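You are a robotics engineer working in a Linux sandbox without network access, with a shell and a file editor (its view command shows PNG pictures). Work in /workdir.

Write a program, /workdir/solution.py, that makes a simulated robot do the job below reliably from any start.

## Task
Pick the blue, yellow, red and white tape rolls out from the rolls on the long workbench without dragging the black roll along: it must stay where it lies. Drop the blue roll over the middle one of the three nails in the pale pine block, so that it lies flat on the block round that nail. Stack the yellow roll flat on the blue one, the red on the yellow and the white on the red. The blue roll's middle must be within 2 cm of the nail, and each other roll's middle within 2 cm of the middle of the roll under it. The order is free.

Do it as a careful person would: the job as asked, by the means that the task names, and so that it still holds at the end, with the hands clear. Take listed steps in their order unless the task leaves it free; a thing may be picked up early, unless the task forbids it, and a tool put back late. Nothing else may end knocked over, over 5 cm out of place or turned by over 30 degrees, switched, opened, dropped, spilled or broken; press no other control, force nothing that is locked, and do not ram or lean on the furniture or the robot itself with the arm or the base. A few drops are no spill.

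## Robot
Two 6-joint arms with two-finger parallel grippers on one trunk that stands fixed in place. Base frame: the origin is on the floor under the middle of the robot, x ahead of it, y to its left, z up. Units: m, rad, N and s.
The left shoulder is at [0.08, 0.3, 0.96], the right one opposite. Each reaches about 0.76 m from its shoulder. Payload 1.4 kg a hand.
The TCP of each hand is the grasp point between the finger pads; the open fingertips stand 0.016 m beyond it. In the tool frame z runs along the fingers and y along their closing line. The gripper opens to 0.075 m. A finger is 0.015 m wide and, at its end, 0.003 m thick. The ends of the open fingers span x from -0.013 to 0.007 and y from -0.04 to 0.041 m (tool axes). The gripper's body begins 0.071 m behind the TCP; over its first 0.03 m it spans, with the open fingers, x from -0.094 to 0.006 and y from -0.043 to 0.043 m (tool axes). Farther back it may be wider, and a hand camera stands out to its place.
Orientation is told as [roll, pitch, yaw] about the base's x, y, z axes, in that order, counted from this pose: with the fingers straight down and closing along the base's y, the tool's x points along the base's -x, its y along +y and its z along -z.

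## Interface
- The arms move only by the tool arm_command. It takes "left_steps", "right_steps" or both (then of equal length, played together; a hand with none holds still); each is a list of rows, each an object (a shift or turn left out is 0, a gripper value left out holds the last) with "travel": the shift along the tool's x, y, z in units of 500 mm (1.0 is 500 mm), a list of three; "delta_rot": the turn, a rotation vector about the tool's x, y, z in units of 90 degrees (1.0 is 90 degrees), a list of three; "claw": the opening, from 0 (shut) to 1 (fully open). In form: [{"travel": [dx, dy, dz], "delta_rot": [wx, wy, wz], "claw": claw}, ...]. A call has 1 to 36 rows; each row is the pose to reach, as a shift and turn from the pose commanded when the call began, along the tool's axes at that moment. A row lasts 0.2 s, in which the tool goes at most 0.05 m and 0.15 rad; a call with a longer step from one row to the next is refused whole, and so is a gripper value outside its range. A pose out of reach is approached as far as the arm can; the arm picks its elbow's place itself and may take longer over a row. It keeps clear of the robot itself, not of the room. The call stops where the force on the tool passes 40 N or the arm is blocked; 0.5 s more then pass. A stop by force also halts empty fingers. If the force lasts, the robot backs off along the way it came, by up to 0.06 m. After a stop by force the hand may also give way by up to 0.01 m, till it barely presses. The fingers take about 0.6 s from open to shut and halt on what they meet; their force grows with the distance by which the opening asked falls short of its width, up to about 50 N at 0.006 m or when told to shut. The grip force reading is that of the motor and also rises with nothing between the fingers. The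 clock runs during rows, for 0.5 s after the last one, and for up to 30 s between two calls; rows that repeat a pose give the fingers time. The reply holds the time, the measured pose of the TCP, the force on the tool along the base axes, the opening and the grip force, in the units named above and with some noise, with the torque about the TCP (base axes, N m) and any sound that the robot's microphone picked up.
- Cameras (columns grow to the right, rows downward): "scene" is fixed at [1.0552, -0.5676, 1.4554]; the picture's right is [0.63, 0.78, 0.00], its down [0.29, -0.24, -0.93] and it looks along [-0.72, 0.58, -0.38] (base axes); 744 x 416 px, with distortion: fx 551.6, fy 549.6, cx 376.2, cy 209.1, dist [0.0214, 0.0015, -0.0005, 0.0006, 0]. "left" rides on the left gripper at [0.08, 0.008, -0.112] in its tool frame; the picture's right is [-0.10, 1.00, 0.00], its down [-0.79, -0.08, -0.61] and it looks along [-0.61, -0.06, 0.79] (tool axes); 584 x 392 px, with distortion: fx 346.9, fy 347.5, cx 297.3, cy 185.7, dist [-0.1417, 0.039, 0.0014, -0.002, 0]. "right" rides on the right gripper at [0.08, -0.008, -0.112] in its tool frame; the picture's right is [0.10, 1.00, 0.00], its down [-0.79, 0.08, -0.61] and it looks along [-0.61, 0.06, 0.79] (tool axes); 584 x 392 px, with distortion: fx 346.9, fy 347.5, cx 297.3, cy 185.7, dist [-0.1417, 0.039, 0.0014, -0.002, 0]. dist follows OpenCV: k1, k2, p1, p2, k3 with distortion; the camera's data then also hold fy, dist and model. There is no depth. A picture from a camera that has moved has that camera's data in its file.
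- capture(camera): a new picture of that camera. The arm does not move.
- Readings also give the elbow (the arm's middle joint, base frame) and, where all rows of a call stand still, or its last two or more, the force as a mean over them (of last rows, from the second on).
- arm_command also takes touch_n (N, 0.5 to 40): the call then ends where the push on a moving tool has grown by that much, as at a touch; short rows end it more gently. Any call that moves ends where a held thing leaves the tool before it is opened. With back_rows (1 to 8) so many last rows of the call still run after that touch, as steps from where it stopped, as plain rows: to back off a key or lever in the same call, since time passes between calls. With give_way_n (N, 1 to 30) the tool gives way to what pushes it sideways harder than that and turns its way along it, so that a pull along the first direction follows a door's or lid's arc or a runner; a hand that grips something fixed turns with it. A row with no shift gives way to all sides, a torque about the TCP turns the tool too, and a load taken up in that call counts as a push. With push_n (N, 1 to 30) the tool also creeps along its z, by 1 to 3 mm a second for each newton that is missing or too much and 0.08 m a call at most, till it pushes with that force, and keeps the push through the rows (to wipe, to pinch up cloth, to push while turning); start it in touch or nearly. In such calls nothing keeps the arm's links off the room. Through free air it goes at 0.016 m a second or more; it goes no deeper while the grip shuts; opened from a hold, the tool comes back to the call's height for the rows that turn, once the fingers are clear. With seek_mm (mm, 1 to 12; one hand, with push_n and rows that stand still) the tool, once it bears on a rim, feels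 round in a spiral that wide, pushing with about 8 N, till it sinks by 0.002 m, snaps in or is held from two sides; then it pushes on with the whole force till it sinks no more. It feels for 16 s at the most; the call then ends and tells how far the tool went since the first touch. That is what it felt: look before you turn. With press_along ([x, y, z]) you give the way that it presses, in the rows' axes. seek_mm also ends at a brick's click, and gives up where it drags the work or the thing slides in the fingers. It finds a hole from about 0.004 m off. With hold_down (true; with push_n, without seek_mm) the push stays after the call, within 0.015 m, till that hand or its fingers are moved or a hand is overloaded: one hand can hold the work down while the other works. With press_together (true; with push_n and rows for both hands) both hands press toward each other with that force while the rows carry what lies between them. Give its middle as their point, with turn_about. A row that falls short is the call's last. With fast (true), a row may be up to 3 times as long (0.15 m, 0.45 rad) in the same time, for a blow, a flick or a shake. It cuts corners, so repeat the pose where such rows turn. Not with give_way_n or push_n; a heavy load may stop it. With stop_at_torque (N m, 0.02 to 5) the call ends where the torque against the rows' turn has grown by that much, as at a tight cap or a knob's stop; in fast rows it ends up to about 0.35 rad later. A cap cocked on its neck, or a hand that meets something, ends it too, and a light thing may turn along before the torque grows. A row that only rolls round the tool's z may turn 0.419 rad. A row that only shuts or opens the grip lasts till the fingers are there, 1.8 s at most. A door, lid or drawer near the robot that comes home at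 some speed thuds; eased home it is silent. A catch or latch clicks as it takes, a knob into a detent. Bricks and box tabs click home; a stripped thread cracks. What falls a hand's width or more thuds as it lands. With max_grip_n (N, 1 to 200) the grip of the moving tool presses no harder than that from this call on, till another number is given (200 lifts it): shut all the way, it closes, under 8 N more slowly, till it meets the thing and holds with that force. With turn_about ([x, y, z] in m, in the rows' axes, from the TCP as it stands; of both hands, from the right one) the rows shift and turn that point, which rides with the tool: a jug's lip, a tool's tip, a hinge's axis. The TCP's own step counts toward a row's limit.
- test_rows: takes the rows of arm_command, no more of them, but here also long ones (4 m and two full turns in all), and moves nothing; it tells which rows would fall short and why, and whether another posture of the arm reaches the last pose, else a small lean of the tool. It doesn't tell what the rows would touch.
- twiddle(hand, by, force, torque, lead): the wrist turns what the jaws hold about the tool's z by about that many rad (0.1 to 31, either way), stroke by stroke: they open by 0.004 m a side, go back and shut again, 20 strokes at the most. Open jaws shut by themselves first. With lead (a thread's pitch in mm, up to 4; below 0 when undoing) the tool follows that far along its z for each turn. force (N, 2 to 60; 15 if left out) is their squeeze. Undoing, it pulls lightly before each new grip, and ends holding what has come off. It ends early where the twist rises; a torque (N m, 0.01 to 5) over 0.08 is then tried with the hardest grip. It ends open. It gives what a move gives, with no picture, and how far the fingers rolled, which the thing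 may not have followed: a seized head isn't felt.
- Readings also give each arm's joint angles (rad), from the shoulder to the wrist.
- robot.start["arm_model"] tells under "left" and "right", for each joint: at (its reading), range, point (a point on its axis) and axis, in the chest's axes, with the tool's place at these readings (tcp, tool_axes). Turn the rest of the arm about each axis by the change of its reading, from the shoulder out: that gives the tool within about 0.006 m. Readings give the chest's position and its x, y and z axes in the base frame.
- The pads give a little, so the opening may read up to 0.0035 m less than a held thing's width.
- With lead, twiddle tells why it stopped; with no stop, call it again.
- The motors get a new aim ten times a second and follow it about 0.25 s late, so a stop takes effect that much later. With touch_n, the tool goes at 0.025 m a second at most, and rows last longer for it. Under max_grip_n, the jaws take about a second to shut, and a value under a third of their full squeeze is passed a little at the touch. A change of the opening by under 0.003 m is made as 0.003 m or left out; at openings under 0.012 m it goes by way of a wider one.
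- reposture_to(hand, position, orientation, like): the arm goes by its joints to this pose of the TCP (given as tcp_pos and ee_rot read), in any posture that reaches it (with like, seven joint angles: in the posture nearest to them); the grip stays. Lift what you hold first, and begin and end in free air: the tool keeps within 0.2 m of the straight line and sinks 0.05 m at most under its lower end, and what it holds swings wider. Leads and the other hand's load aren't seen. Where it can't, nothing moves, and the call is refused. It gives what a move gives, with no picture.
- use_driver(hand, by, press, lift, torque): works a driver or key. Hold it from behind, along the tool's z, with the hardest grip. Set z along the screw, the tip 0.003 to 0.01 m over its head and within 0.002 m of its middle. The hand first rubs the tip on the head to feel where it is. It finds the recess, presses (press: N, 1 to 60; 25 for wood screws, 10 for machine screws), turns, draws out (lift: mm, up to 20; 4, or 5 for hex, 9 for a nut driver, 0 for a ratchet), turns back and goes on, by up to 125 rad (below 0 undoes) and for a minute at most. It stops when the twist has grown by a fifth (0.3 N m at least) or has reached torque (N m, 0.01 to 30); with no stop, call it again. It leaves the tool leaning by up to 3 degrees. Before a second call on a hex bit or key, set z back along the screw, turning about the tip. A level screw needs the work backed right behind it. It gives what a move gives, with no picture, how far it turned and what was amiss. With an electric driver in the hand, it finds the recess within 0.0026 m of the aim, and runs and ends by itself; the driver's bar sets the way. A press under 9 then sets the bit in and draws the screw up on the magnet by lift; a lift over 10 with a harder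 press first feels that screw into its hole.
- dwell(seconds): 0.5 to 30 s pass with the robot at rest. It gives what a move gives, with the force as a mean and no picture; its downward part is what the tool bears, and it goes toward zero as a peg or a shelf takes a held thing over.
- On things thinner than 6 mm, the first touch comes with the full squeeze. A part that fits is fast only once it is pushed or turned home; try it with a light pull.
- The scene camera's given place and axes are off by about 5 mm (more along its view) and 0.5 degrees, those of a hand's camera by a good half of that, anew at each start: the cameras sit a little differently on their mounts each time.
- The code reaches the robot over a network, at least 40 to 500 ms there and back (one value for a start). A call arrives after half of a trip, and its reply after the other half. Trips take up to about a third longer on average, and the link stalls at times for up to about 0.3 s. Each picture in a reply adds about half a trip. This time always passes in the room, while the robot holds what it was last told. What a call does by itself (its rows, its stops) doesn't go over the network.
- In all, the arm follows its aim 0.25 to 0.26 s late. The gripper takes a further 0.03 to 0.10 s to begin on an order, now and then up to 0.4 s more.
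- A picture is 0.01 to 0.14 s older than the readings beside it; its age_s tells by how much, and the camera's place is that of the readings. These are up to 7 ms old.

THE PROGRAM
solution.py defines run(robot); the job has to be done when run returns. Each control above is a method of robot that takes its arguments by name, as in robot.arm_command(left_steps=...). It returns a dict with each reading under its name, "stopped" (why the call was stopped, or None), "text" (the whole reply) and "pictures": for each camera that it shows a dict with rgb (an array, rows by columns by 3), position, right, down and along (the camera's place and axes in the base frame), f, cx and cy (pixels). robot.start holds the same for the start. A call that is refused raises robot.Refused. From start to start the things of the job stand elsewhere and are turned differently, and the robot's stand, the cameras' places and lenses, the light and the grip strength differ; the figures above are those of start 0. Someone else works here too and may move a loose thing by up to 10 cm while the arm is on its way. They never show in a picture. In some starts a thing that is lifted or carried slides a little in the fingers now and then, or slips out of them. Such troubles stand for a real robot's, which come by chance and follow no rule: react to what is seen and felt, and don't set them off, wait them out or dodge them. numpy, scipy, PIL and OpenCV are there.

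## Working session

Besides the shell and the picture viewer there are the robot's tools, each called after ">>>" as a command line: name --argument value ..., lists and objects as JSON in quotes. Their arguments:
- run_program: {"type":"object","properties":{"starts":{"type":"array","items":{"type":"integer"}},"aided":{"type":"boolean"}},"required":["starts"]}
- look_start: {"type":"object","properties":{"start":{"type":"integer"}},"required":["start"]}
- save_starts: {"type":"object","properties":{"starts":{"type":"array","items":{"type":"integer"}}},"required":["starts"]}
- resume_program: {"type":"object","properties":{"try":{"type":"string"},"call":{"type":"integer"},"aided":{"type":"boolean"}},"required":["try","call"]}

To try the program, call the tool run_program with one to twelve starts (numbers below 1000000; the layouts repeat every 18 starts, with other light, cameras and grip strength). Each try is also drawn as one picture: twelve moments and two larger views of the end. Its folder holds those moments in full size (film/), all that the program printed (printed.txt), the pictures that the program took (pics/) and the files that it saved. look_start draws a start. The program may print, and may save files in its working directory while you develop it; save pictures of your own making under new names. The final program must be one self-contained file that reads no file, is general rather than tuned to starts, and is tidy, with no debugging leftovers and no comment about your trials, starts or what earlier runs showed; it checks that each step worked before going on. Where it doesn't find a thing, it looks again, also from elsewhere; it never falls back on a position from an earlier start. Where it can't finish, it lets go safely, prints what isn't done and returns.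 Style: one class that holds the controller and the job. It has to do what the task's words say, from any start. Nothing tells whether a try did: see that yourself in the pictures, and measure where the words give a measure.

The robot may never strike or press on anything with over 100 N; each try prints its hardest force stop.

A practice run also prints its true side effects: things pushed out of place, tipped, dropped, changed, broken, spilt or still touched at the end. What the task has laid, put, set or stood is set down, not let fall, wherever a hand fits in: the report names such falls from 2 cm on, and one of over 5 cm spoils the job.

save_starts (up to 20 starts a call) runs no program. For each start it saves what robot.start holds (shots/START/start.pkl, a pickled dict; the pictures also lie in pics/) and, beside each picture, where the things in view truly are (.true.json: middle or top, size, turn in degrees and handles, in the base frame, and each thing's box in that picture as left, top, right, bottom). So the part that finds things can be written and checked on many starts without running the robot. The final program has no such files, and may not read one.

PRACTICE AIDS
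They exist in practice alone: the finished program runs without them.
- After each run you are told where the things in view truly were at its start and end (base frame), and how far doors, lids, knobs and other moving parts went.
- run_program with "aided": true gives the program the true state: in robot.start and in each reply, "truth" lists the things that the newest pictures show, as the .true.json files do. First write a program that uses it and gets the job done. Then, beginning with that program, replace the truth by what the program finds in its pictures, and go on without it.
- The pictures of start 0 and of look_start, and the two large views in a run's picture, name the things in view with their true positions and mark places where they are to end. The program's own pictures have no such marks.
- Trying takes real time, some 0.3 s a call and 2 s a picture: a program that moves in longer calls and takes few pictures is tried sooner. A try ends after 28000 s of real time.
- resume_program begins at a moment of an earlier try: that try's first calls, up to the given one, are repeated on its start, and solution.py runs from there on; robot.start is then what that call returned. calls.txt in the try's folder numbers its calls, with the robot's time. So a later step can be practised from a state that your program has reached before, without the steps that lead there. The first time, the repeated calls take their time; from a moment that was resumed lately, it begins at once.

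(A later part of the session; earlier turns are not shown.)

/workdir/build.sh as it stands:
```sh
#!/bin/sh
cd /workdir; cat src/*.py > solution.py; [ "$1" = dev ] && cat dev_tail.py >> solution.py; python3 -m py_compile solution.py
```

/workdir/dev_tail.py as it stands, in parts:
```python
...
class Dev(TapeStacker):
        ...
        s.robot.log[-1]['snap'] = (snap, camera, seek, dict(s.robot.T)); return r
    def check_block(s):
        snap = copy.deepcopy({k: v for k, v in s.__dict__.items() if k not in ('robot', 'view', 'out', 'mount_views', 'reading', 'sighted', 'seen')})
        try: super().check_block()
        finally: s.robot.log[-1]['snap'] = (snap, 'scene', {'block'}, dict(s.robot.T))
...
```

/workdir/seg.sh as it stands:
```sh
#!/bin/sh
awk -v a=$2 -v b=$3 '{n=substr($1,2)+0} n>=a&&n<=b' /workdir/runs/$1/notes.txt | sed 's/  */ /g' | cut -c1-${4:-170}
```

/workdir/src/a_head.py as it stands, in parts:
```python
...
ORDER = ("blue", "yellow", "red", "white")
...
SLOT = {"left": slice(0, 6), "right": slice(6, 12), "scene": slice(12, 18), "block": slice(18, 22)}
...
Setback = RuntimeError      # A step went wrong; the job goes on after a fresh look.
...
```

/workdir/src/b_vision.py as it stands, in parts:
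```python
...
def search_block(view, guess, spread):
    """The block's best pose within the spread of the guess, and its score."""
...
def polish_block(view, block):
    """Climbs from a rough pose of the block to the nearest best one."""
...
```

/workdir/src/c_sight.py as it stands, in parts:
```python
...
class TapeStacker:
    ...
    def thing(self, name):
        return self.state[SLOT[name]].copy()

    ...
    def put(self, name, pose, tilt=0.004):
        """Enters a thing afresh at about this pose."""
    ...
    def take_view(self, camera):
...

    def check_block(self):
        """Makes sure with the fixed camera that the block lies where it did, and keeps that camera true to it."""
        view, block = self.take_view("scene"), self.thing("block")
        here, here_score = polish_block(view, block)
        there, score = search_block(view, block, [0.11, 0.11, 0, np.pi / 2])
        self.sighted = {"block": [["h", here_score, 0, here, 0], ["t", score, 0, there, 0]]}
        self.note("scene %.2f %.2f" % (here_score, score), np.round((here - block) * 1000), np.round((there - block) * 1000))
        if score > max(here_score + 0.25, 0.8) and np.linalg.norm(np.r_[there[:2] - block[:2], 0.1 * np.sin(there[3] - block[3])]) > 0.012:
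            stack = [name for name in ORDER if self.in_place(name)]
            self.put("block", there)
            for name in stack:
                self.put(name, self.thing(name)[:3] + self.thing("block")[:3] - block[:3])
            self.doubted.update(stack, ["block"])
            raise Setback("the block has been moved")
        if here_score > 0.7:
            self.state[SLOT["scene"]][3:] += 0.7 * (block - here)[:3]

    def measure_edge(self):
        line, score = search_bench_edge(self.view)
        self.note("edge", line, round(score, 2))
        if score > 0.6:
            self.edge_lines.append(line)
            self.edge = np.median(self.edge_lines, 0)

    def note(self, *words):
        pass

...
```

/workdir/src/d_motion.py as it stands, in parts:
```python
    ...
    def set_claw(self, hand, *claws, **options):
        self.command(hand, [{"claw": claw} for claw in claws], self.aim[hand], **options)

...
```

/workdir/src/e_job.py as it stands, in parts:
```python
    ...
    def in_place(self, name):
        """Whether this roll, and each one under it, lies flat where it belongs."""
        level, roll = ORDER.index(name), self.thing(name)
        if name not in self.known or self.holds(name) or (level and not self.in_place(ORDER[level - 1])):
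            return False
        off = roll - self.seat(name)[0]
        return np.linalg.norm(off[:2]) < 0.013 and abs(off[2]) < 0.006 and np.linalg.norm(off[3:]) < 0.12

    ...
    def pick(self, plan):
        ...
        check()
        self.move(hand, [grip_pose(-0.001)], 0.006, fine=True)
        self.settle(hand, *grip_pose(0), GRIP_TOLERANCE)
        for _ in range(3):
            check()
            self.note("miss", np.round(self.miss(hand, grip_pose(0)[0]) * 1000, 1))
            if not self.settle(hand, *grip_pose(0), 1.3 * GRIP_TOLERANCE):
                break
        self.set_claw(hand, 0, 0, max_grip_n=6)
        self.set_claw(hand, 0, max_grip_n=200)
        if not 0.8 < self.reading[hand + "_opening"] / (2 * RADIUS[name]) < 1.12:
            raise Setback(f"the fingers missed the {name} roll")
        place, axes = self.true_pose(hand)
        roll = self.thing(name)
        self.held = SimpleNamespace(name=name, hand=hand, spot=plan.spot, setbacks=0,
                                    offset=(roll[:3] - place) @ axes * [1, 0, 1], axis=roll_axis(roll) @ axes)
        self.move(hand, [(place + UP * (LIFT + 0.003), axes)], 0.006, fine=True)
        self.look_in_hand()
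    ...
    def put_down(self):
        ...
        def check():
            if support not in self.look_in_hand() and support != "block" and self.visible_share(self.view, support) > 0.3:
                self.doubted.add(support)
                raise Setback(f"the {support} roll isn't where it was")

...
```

```bash
cd /workdir && python3 - <<'E'
import re
p='src/c_sight.py';s=open(p).read()
a=s.index('    def check_block(self):');b=s.index('    def measure_edge')
s=s[:a]+'''    def check_block(self):
        """Makes sure with the fixed camera that the bare block lies where it did, and keeps that camera true to it."""
        if self.in_place(ORDER[0]):
            return
        view, block = self.take_view("scene"), self.thing("block")
        here, here_score = polish_block(view, block)
        there, score = search_block(view, block, [0.11, 0.11, 0, np.pi / 2])
        self.sighted = {"block": [["h", here_score, 0, here, 0], ["t", score, 0, there, 0]]}
        self.note("scene %.2f %.2f" % (here_score, score), np.round((here - block) * 1000), np.round((there - block) * 1000))
        if score > max(here_score + 0.25, 0.8) and np.linalg.norm(np.r_[there[:2] - block[:2], 0.1 * np.sin(there[3] - block[3])]) > 0.012:
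            self.put("block", there)
            self.doubted.add("block")
            raise Setback("the block has been moved")
        if here_score > 0.7:
            self.state[SLOT["scene"]][3:] += 0.7 * (block - here)[:3]

'''+s[b:]
open(p,'w').write(s)
p='src/e_job.py';s=open(p).read()
s=s.replace('''                self.doubted.add(support)
''','''                self.doubted.update([support, "block"])
''')
open(p,'w').write(s)
p='dev_tail.py';s=open(p).read()
s=s.replace('''    def check_block(s):
''','''    def check_block(s):
        if s.in_place('blue'): return
''')
open(p,'w').write(s)
E
./build.sh dev; cat t_plan.py | head -40
```

```text
from lib import *
S=load('[ab]');globals().update({k:v for k,v in S.items() if not k.startswith('__')})
from kin import Arm,tool_rot
st=pickle.load(open('shots/0/start.pkl','rb'));A=Arm(st['arm_model']['left'],np.array(st['chest position']))
base={'left':np.array([.06,.3,.96]),'right':np.array([.06,-.3,.96])}
for p,hd,th in [([.6,.1,.95],-.3,.8),([.62,-.1,1.04],-.9,1.1),([.4,.3,1.1],0.3,.4)]:
    q,e=A.ik(np.array(p),tool_rot(hd,th));P=A.fk(q,True)[2]
    print(np.round(q,2),round(e,4),.5163-np.linalg.norm(P[3]-P[1]),reach_slack(base['left'],np.array(p),lean_axes(hd,th)))
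HAND=hand_shape();print(len(HAND))
def comfort(h,roll,obs,rise):
    az=np.arctan2(*(roll[:2]-base[h][:2])[::-1]);L,W=np.meshgrid(LEANS,SWERVES,indexing='ij')
    p,R=grip_poses(roll,az+W,L)
    c=np.min([(clearances(HAND,p-d*R[...,2],R,obs)/HAND[:,4]).min(-1) for d in(0,.03)],0)
    s=np.minimum(reach_slack(base[h],p,R),reach_slack(base[h],p+UP*rise,R))/.025
    return np.minimum(np.minimum(c,s),1)-.1*abs(W)
import json
for k in range(18):
    T={}
    for f in glob.glob(f'shots/{k}/**/*.true.json',recursive=True):
        j=json.load(open(f));T.update(truth(j if isinstance(j,list) else j.get('things',j.get('truth'))))
    b=T['blue'];off=b-[.56,.088,.977]
    th={'block':T['block'],'bench':np.array([.47+off[0],0])}
    for n,p in dict(blue=(.56,.088,.9775),yellow=(.555,.08,.9585),red=(.604,.065,.9395),white=(.549,.055,.9395),black=(.57,.13,.9395)).items(): th[n]=np.r_[np.array(p)+off*[1,1,0],0,0]
    out='%2d %s yaw%4.0f'%(k,np.round(off[:2],2),np.degrees(T['block'][3])%180)
    for i,n in enumerate(ORDER):
        r=th.pop(n);tg=np.r_[T['block'][:2],.9995+.019*i,0,0];best=[]
        for h in HANDS:
            a=comfort(h,r,th,.02);c=comfort(h,tg,th,.037 if i==0 else .015)
            v=np.minimum(a.max(1),c.max(1));j=v.argmax()
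            best.append('%s%5.2f@%2.0f%+3.0f(%4.1f)'%(h[0],v[j],np.degrees(LEANS[j]),np.degrees(SWERVES[a[j].argmax()]),a.max()))
        out+=' |'+n[0]+' '+' '.join(best);th[n]=tg
    print(out)
```

>>> run_program --starts '[108,1001,2002,3003]'

```text
start 108: the program ran to its end; ended at 214 s after 162 calls; force stops 0; side effects: none; picture: runs/013_start108/film.png
truly, at the start (base frame, m): tape roll middle [0.56, 0.088, 0.977], turned -180.0 degrees; pine block middle [0.565, -0.11, 0.96], turned -45.0 degrees; tape roll middle [0.555, 0.08, 0.958], turned 180.0 degrees; tape roll middle [0.604, 0.065, 0.939], turned -180.0 degrees; tape roll middle [0.549, 0.055, 0.939], turned -180.0 degrees; tape roll middle [0.57, 0.13, 0.939], turned -180.0 degrees; first started nail middle [0.516, -0.06, 0.995], slid to 0.0 (shut 0.0, open 0.023); second started nail middle [0.565, -0.11, 0.995], slid to 0.0 (shut 0.0, open 0.023); third started nail middle [0.614, -0.16, 0.995], slid to 0.0 (shut 0.0, open 0.023); bench vice spindle handle middle [0.332, 0.695, 0.966], turned to -0.0 degrees (shut 0.0, open 4320.0); hex key middle [0.683, -0.315, 0.706], turned -89.0 degrees; hex key middle [0.683, -0.436, 0.706], turned -92.0 degrees; hex key drawer middle [0.699, -0.41, 0.72], slid to 0.0 (shut 0.0, open 0.296)
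truly, at the end (base frame, m): tape roll middle [0.565, -0.111, 0.999], turned 171.0 degrees; pine block middle [0.565, -0.11, 0.96], turned -45.0 degrees; tape roll middle [0.565, -0.111, 1.018], turned 168.0 degrees; tape roll middle [0.569, -0.109, 1.037], turned 170.0 degrees; tape roll middle [0.569, -0.107, 1.056], turned -132.0 degrees; first started nail middle [0.516, -0.06, 0.995], slid to 0.0 (shut 0.0, open 0.023); third started nail middle [0.614, -0.16, 0.995], slid to 0.0 (shut 0.0, open 0.023); tape roll middle [0.57, 0.13, 0.939], turned 180.0 degrees; bench vice moving jaw middle [0.47, 0.695, 1.025], slid to -0.0 (shut 0.0, open 0.072); flat file middle [0.737, 0.25, 0.943], turned -89.0 degrees; bench vice spindle handle middle [0.332, 0.695, 0.966], turned to -0.0 degrees (shut 0.0, open 4320.0)
truly, parts that move: first started nail slides from 0 (shut) to 23 (open) mm: 0 at the start, 0 to 0 on the way, 0 at the end; second started nail slides from 0 (shut) to 23 (open) mm: 0 at the start, 0 to 0 on the way, 0 at the end; third started nail slides from 0 (shut) to 23 (open) mm: 0 at the start, 0 to 0 on the way, 0 at the end; bench vice spindle handle turns from 0 (shut) to 4320 (open) degrees: -0 at the start, -0 to -0 on the way, -0 at the end; hex key drawer slides from 0 (shut) to 296 (open) mm: 0 at the start, 0 to 0 on the way, 0 at the end; bench vice moving jaw slides from 0 (shut) to 72 (open) mm: -0 at the start, -0 to -0 on the way, -0 at the end; bench vice swivel body turns from -45 (shut) to 45 (open) degrees: 0 at the start, 0 to 0 on the way, 0 at the end; second slotted screw turns from 0 (shut) to 720 (open) degrees: 0 at the start, 0 to 0 on the way, 0 at the end
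Done: the four rolls are stacked round the middle nail.
calls 163 cpu 19

start 1001: the program ran to its end; ended at 231 s after 160 calls; force stops 0; side effects: none; picture: runs/013_start1001/film.png
truly, at the start (base frame, m): tape roll middle [0.56, 0.188, 0.977], turned -180.0 degrees; pine block middle [0.559, -0.011, 0.96], turned -75.0 degrees; tape roll middle [0.555, 0.18, 0.958], turned 180.0 degrees; tape roll middle [0.604, 0.165, 0.939], turned -180.0 degrees; tape roll middle [0.549, 0.155, 0.939], turned -180.0 degrees; tape roll middle [0.57, 0.23, 0.939], turned -180.0 degrees; first started nail middle [0.541, 0.057, 0.995], slid to 0.0 (shut 0.0, open 0.023); third started nail middle [0.577, -0.079, 0.995], slid to 0.0 (shut 0.0, open 0.023); second started nail middle [0.559, -0.011, 0.995], slid to 0.0 (shut 0.0, open 0.023); hex key middle [0.683, -0.215, 0.706], turned -89.0 degrees; hex key drawer middle [0.699, -0.31, 0.72], slid to 0.0 (shut 0.0, open 0.296); flat file middle [0.737, 0.35, 0.943], turned -89.0 degrees
truly, at the end (base frame, m): tape roll middle [0.56, -0.015, 0.999], turned 160.0 degrees; pine block middle [0.559, -0.011, 0.96], turned -75.0 degrees; tape roll middle [0.562, -0.019, 1.018], turned -154.0 degrees; tape roll middle [0.562, -0.024, 1.037], turned 178.0 degrees; tape roll middle [0.562, -0.025, 1.056], turned 179.0 degrees; tape roll middle [0.57, 0.23, 0.939], turned -180.0 degrees; first started nail middle [0.541, 0.057, 0.995], slid to 0.0 (shut 0.0, open 0.023); third started nail middle [0.577, -0.079, 0.995], slid to 0.0 (shut 0.0, open 0.023); flat file middle [0.737, 0.35, 0.943], turned -89.0 degrees; flat screwdriver middle [0.792, 0.355, 0.943], turned -91.0 degrees
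truly, parts that move: first started nail slides from 0 (shut) to 23 (open) mm: 0 at the start, 0 to 0 on the way, 0 at the end; third started nail slides from 0 (shut) to 23 (open) mm: 0 at the start, 0 to 0 on the way, 0 at the end; second started nail slides from 0 (shut) to 23 (open) mm: 0 at the start, 0 to 0 on the way, 0 at the end; hex key drawer slides from 0 (shut) to 296 (open) mm: 0 at the start, 0 to 0 on the way, 0 at the end; second slotted screw turns from 0 (shut) to 720 (open) degrees: 0 at the start, 0 to 0 on the way, 0 at the end; first slotted screw turns from 0 (shut) to 720 (open) degrees: 0 at the start, 0 to 0 on the way, 0 at the end
Done: the four rolls are stacked round the middle nail.
calls 161 cpu 25

start 2002: the program ran to its end; ended at 206 s after 154 calls; force stops 0; side effects: none; picture: runs/013_start2002/film.png
truly, at the start (base frame, m): tape roll middle [0.56, 0.138, 0.977], turned -180.0 degrees; pine block middle [0.558, -0.062, 0.96], turned 126.0 degrees; tape roll middle [0.555, 0.13, 0.958], turned 180.0 degrees; tape roll middle [0.604, 0.115, 0.939], turned -180.0 degrees; tape roll middle [0.549, 0.105, 0.939], turned -180.0 degrees; tape roll middle [0.57, 0.18, 0.939], turned -180.0 degrees; first started nail middle [0.599, -0.119, 0.995], slid to 0.0 (shut 0.0, open 0.023); second started nail middle [0.558, -0.062, 0.995], slid to 0.0 (shut 0.0, open 0.023); third started nail middle [0.517, -0.005, 0.995], slid to 0.0 (shut 0.0, open 0.023); hex key middle [0.683, -0.265, 0.706], turned -89.0 degrees; hex key middle [0.683, -0.386, 0.706], turned -92.0 degrees; hex key drawer middle [0.699, -0.36, 0.72], slid to 0.0 (shut 0.0, open 0.296); flat file middle [0.737, 0.3, 0.943], turned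 -89.0 degrees
truly, at the end (base frame, m): tape roll middle [0.562, -0.067, 0.999], turned 173.0 degrees; pine block middle [0.558, -0.062, 0.96], turned 126.0 degrees; tape roll middle [0.558, -0.069, 1.018], turned 174.0 degrees; tape roll middle [0.563, -0.071, 1.037], turned 174.0 degrees; tape roll middle [0.562, -0.071, 1.056], turned -123.0 degrees; tape roll middle [0.57, 0.18, 0.939], turned 180.0 degrees; first started nail middle [0.599, -0.119, 0.995], slid to 0.0 (shut 0.0, open 0.023); third started nail middle [0.517, -0.005, 0.995], slid to 0.0 (shut 0.0, open 0.023); flat file middle [0.737, 0.3, 0.943], turned -89.0 degrees; flat screwdriver middle [0.792, 0.305, 0.943], turned -91.0 degrees
truly, parts that move: first started nail slides from 0 (shut) to 23 (open) mm: 0 at the start, 0 to 0 on the way, 0 at the end; second started nail slides from 0 (shut) to 23 (open) mm: 0 at the start, 0 to 0 on the way, 0 at the end; third started nail slides from 0 (shut) to 23 (open) mm: 0 at the start, 0 to 0 on the way, 0 at the end; hex key drawer slides from 0 (shut) to 296 (open) mm: 0 at the start, 0 to 0 on the way, 0 at the end; second slotted screw turns from 0 (shut) to 720 (open) degrees: 0 at the start, 0 to 0 on the way, 0 at the end; first slotted screw turns from 0 (shut) to 720 (open) degrees: 0 at the start, 0 to 0 on the way, 0 at the end
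Done: the four rolls are stacked round the middle nail.
calls 155 cpu 19

start 3003: the program ran to its end; ended at 256 s after 172 calls; force stops 0; side effects: none; picture: runs/013_start3003/film.png
truly, at the start (base frame, m): tape roll middle [0.56, 0.138, 0.977], turned -180.0 degrees; pine block middle [0.563, -0.063, 0.96], turned -51.0 degrees; tape roll middle [0.555, 0.13, 0.958], turned 180.0 degrees; tape roll middle [0.604, 0.115, 0.939], turned -180.0 degrees; tape roll middle [0.549, 0.105, 0.939], turned -180.0 degrees; tape roll middle [0.57, 0.18, 0.939], turned -180.0 degrees; second started nail middle [0.563, -0.063, 0.995], slid to 0.0 (shut 0.0, open 0.023); third started nail middle [0.607, -0.118, 0.995], slid to 0.0 (shut 0.0, open 0.023); first started nail middle [0.519, -0.008, 0.995], slid to 0.0 (shut 0.0, open 0.023); hex key middle [0.683, -0.265, 0.706], turned -89.0 degrees; hex key middle [0.683, -0.386, 0.706], turned -92.0 degrees; hex key drawer middle [0.699, -0.36, 0.72], slid to 0.0 (shut 0.0, open 0.296); flat file middle [0.737, 0.3, 0.943], turned -89.0 degrees
truly, at the end (base frame, m): tape roll middle [0.561, -0.062, 0.999], turned 175.0 degrees; pine block middle [0.563, -0.063, 0.96], turned -51.0 degrees; tape roll middle [0.561, -0.062, 1.018], turned 175.0 degrees; tape roll middle [0.564, -0.064, 1.037], turned 174.0 degrees; tape roll middle [0.563, -0.064, 1.056], turned -126.0 degrees; tape roll middle [0.57, 0.18, 0.939], turned 180.0 degrees; third started nail middle [0.607, -0.118, 0.995], slid to 0.0 (shut 0.0, open 0.023); first started nail middle [0.519, -0.008, 0.995], slid to 0.0 (shut 0.0, open 0.023); flat file middle [0.737, 0.3, 0.943], turned -89.0 degrees; flat screwdriver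 middle [0.792, 0.305, 0.943], turned -91.0 degrees
truly, parts that move: second started nail slides from 0 (shut) to 23 (open) mm: 0 at the start, 0 to 0 on the way, 0 at the end; third started nail slides from 0 (shut) to 23 (open) mm: 0 at the start, 0 to 0 on the way, 0 at the end; first started nail slides from 0 (shut) to 23 (open) mm: 0 at the start, 0 to 0 on the way, 0 at the end; hex key drawer slides from 0 (shut) to 296 (open) mm: 0 at the start, 0 to 0 on the way, 0 at the end; second slotted screw turns from 0 (shut) to 720 (open) degrees: 0 at the start, 0 to 0 on the way, 0 at the end; first slotted screw turns from 0 (shut) to 720 (open) degrees: 0 at the start, 0 to 0 on the way, 0 at the end
Setback: the left arm was stopped: stopped in row 2 (left hand): the held thing left the tool; the commanded pose is now the measured one
Done: the four rolls are stacked round the middle nail.
calls 173 cpu 23
```

```bash
cd /workdir && grep -n "SETBACK\|plan\|scene" runs/013_start3003/notes.txt | cut -c1-200; n=$(grep SETBACK runs/013_start3003/notes.txt | head -1 | sed 's/^\[\([0-9]*\)\].*/\1/'); ./seg.sh 013_start3003 $((n-8)) $((n+16)) 220
```

```text
22:[12] plan blue left [ 58. -19.] None 0.97 0.97
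27:[15] scene 1.11 1.12 [-1. -4.  1.  0.] [-1. -5.  2. 15.]
37:[23] SETBACK the left arm was stopped: stopped in row 2 (left hand): the held thing left the tool; the commanded pose is now the measured one
41:[26] plan blue right [63. 41.] None 0.97 0.97
46:[29] scene 1.18 1.18 [ 0. -0. -1.  0.] [ 0. -0. -1.  0.]
64:[43] scene 1.09 1.12 [ -1.  -1.  -1. -20.] [  1. -11.  -5. -15.]
88:[57] plan yellow right [60. 41.] None 0.97 0.97
125:[81] plan red left [ 40. -24.] [0.51964337 0.26433675 0.9395     0.         0.        ] 0.99 0.71
163:[106] plan red left [60. -4.] None 0.83 0.83
193:[126] plan white left [ 42. -62.] [0.51806325 0.10632477 0.9395     0.         0.        ] 0.93 0.82
225:[147] plan white right [53. 12.] None 0.93 0.93
[15] scene 1.11 1.12 [-1. -4. 1. 0.] [-1. -5. 2. 15.]
[16] look l blu:u100/100/94 yel:u100/45/92 blo:u100/87/32,e105/87/32 bla:u100/39/77 whi:u100/30/94
[17] cmd l 4 t38 lag [-2.9 3.2 -1.9] F [-5. 1. -1.] op 0.075 0.1 tcp [0.5057 0.1521 1.0122] 
[18] look l blu:u100/100/87 bla:u100/70/70,e41/70/72 whi:u100/60/84 yel:u100/53/90 blo:u100/80/40,e139/80/39
[19] cmd l 4 t40 lag [-2.9 2.9 -1.3] F [-3. 1. 0.] op 0.075 0.1 tcp [0.5295 0.1433 1.0045] 
[20] look l blu:u100/100/83 bla:u100/63/68,e30/63/68 whi:u100/54/85 yel:u100/54/91 blo:u100/75/42,e85/75/37
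[21] cmd l 6 t42 lag [-4.1 2.6 -1.3] F [-4. 1. -1.] op 0.075 0.1 tcp [0.5534 0.1347 0.987 ] 
[22] look l blu:u100/100/91 bla:u100/73/70 yel:u100/73/84 whi:u100/63/80 blo:u100/79/50,e112/79/50
[22] miss [0.7 0.6 0.5]
[23] cmd l 2 t45 lag [-2. 2.5 1.3] F [-0. -0. -0.] op 0.0619 5.1 tcp [0.5553 0.1348 0.9898] stopped in row 2 (left hand): the held thing left the tool; the commanded pose is now the measured one
[23] SETBACK the left arm was stopped: stopped in row 2 (left hand): the held thing left the tool; the commanded pose is now the measured one
[24] cmd l 2 t47 lag [0.1 0.2 0. ] F [-0. -1. 0.] op 0.0748 0.0 tcp [0.5554 0.135 0.9898] 
[25] cmd l 8 t49 lag [ 4.4 -1.4 -1. ] F [ 4. -1. 1.] op 0.0748 0.0 tcp [0.5113 0.1497 1.0263] 
[26] look l blu:u100/100/92 yel:u100/45/84 bla:u100/38/84 blo:u100/75/42,e113/75/42 whi:u100/30/90
[26] plan blue right [63. 41.] None 0.97 0.97
[26] travel left 12 room 0.042 slack 0.041
[27] cmd l 11 t53 lag [ 0.8 -0.4 -0.3] F [-1. -0. -4.] op 0.0748 0.1 tcp [0.3807 0.2996 1.1099] 
[27] travel right 22 room 0.028 slack 0.043
[28] cmd r 21 t58 lag [ 2.9 -4.9 -2.6] F [2. 1. 2.] op 0.075 0.0 tcp [0.4959 0.072 1.0257] 
[29] scene 1.18 1.18 [ 0. -0. -1. 0.] [ 0. -0. -1. 0.]
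[30] look r blu:u100/100/81 yel:u100/52/94 bla:u100/43/81 red:u100/29/86 whi:u100/26/96
[31] cmd r 3 t60 lag [ 0.3 -3.8 -6. ] F [-8. -8. -4.] op 0.075 0.2 tcp [0.5108 0.0977 1.0103] 
[32] look r blu:u100/100/87 yel:u100/60/89 bla:u100/43/84 red:u100/42/94 whi:u100/34/91
[33] cmd r 4 t63 lag [ 0.2 -1.5 -3.6] F [-6. -7. -2.] op 0.075 0.0 tcp [0.5319 0.1154 1.003 ] 
[34] cmd r 1 t64 lag [ 0.8 -1. -3.9] F [-10. -9. -4.] op 0.075 0.1 tcp [0.5337 0.1145 1.0027] 
[35] look r blu:u100/100/70 yel:u100/72/89 bla:u100/42/84 red:u100/39/88 whi:u100/29/89
[36] cmd r 5 t66 lag [-0.2 -1.3 -3.4] F [-7. -6. -3.] op 0.075 0.1 tcp [0.5501 0.1317 0.9866] 
[37] look r yel:u100/100/87 blu:u100/93/75 red:u100/47/80 bla:u100/45/93 whi:u100/42/85
[37] miss [ 0.3 -0.8 0.2]
[38] cmd r 2 t69 lag [-0. -1.7 -3.2] F [-2. -3. -0.] op 0.0619 6.8 tcp [0.5501 0.132 0.9866] 
[39] cmd r 1 t70 lag [-0.1 -1.6 -3.1] F [-4. -2. 1.] op 0.061 50.5 tcp [0.55 0.1321 0.9867] 
```

View /workdir/runs/013_start3003/film.png

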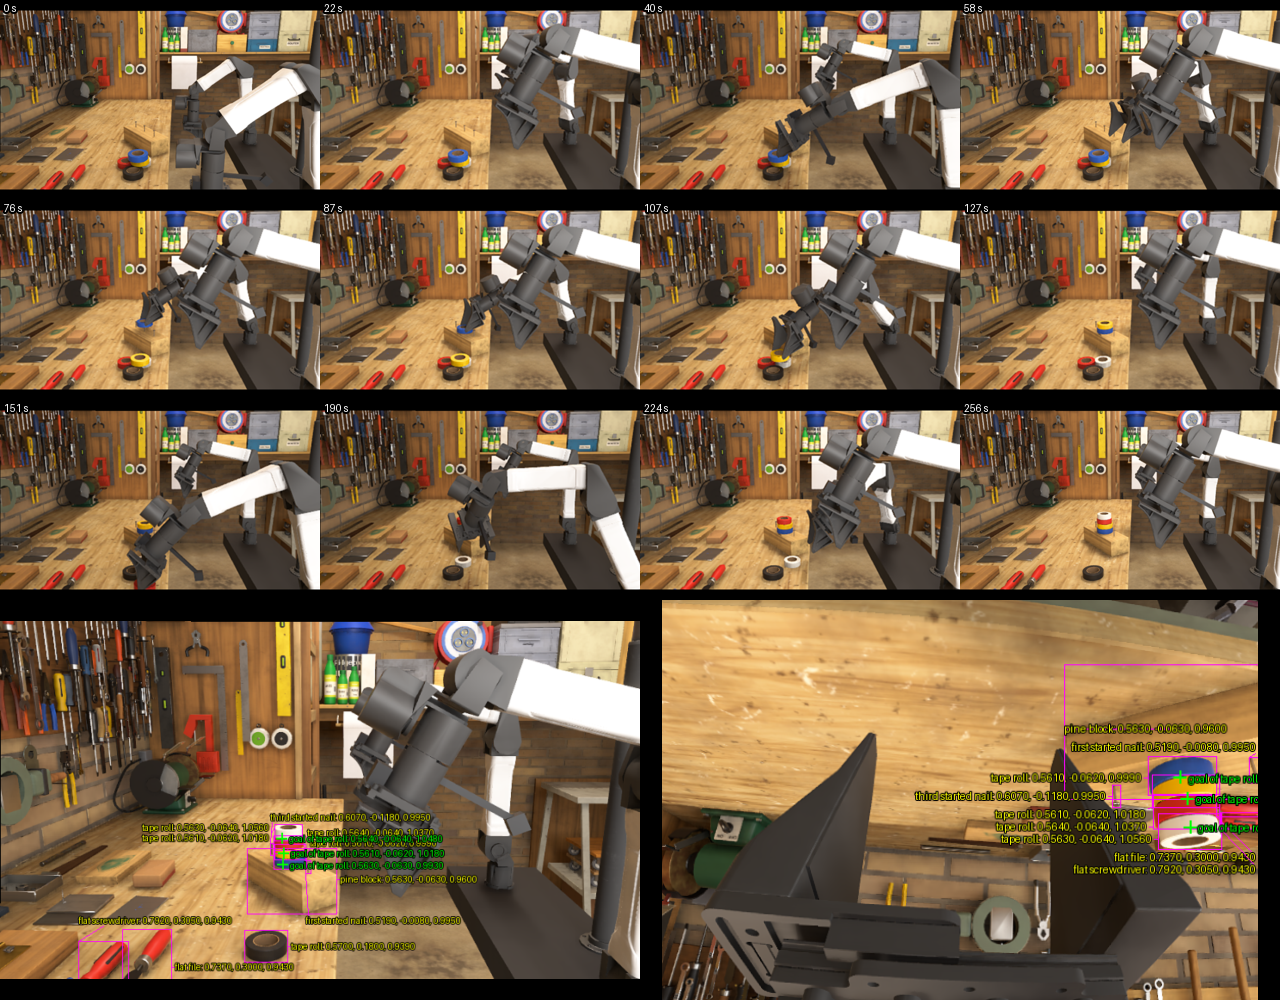

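```bash
cd /workdir && python3 - <<'E'
p='src/e_job.py';s=open(p).read()
s=s.replace('''        self.set_claw(hand, 0, 0, max_grip_n=6)
''','''        with suppress(Setback):
            self.set_claw(hand, 0, 0, max_grip_n=6)
''')
open(p,'w').write(s)
E
./build.sh dev
cat > summ.py <<'E'
import sys,glob,re,os,numpy as np
for d in sorted(glob.glob('runs/'+sys.argv[1]+'*')):
    N=open(d+'/notes.txt').read().splitlines()
    plans=[l.split() for l in N if '] plan ' in l]
    print(d[5:],int(d.split('start')[1])%18,' '.join(p[2][0]+p[3][0].upper()+('' if 'None' in p else '*') for p in plans),'|',' ; '.join(l.replace('SETBACK ','')[:80] for l in N if 'SETBACK' in l))
E
ls runs/013_start3003; cat runs/013_start3003/printed.txt | cut -c1-200 | head; head -3 runs/013_start3003/calls.txt | cut -c1-200
```

```text
calls.txt
film
film.png
log.pkl
notes.txt
pics
printed.txt
solution.py
Setback: the left arm was stopped: stopped in row 2 (left hand): the held thing left the tool; the commanded pose is now the measured one
Done: the four rolls are stacked round the middle nail.
calls 173 cpu 23
1 2.4 s arm_command
2 4.8 s arm_command
3 5.2 s capture
```

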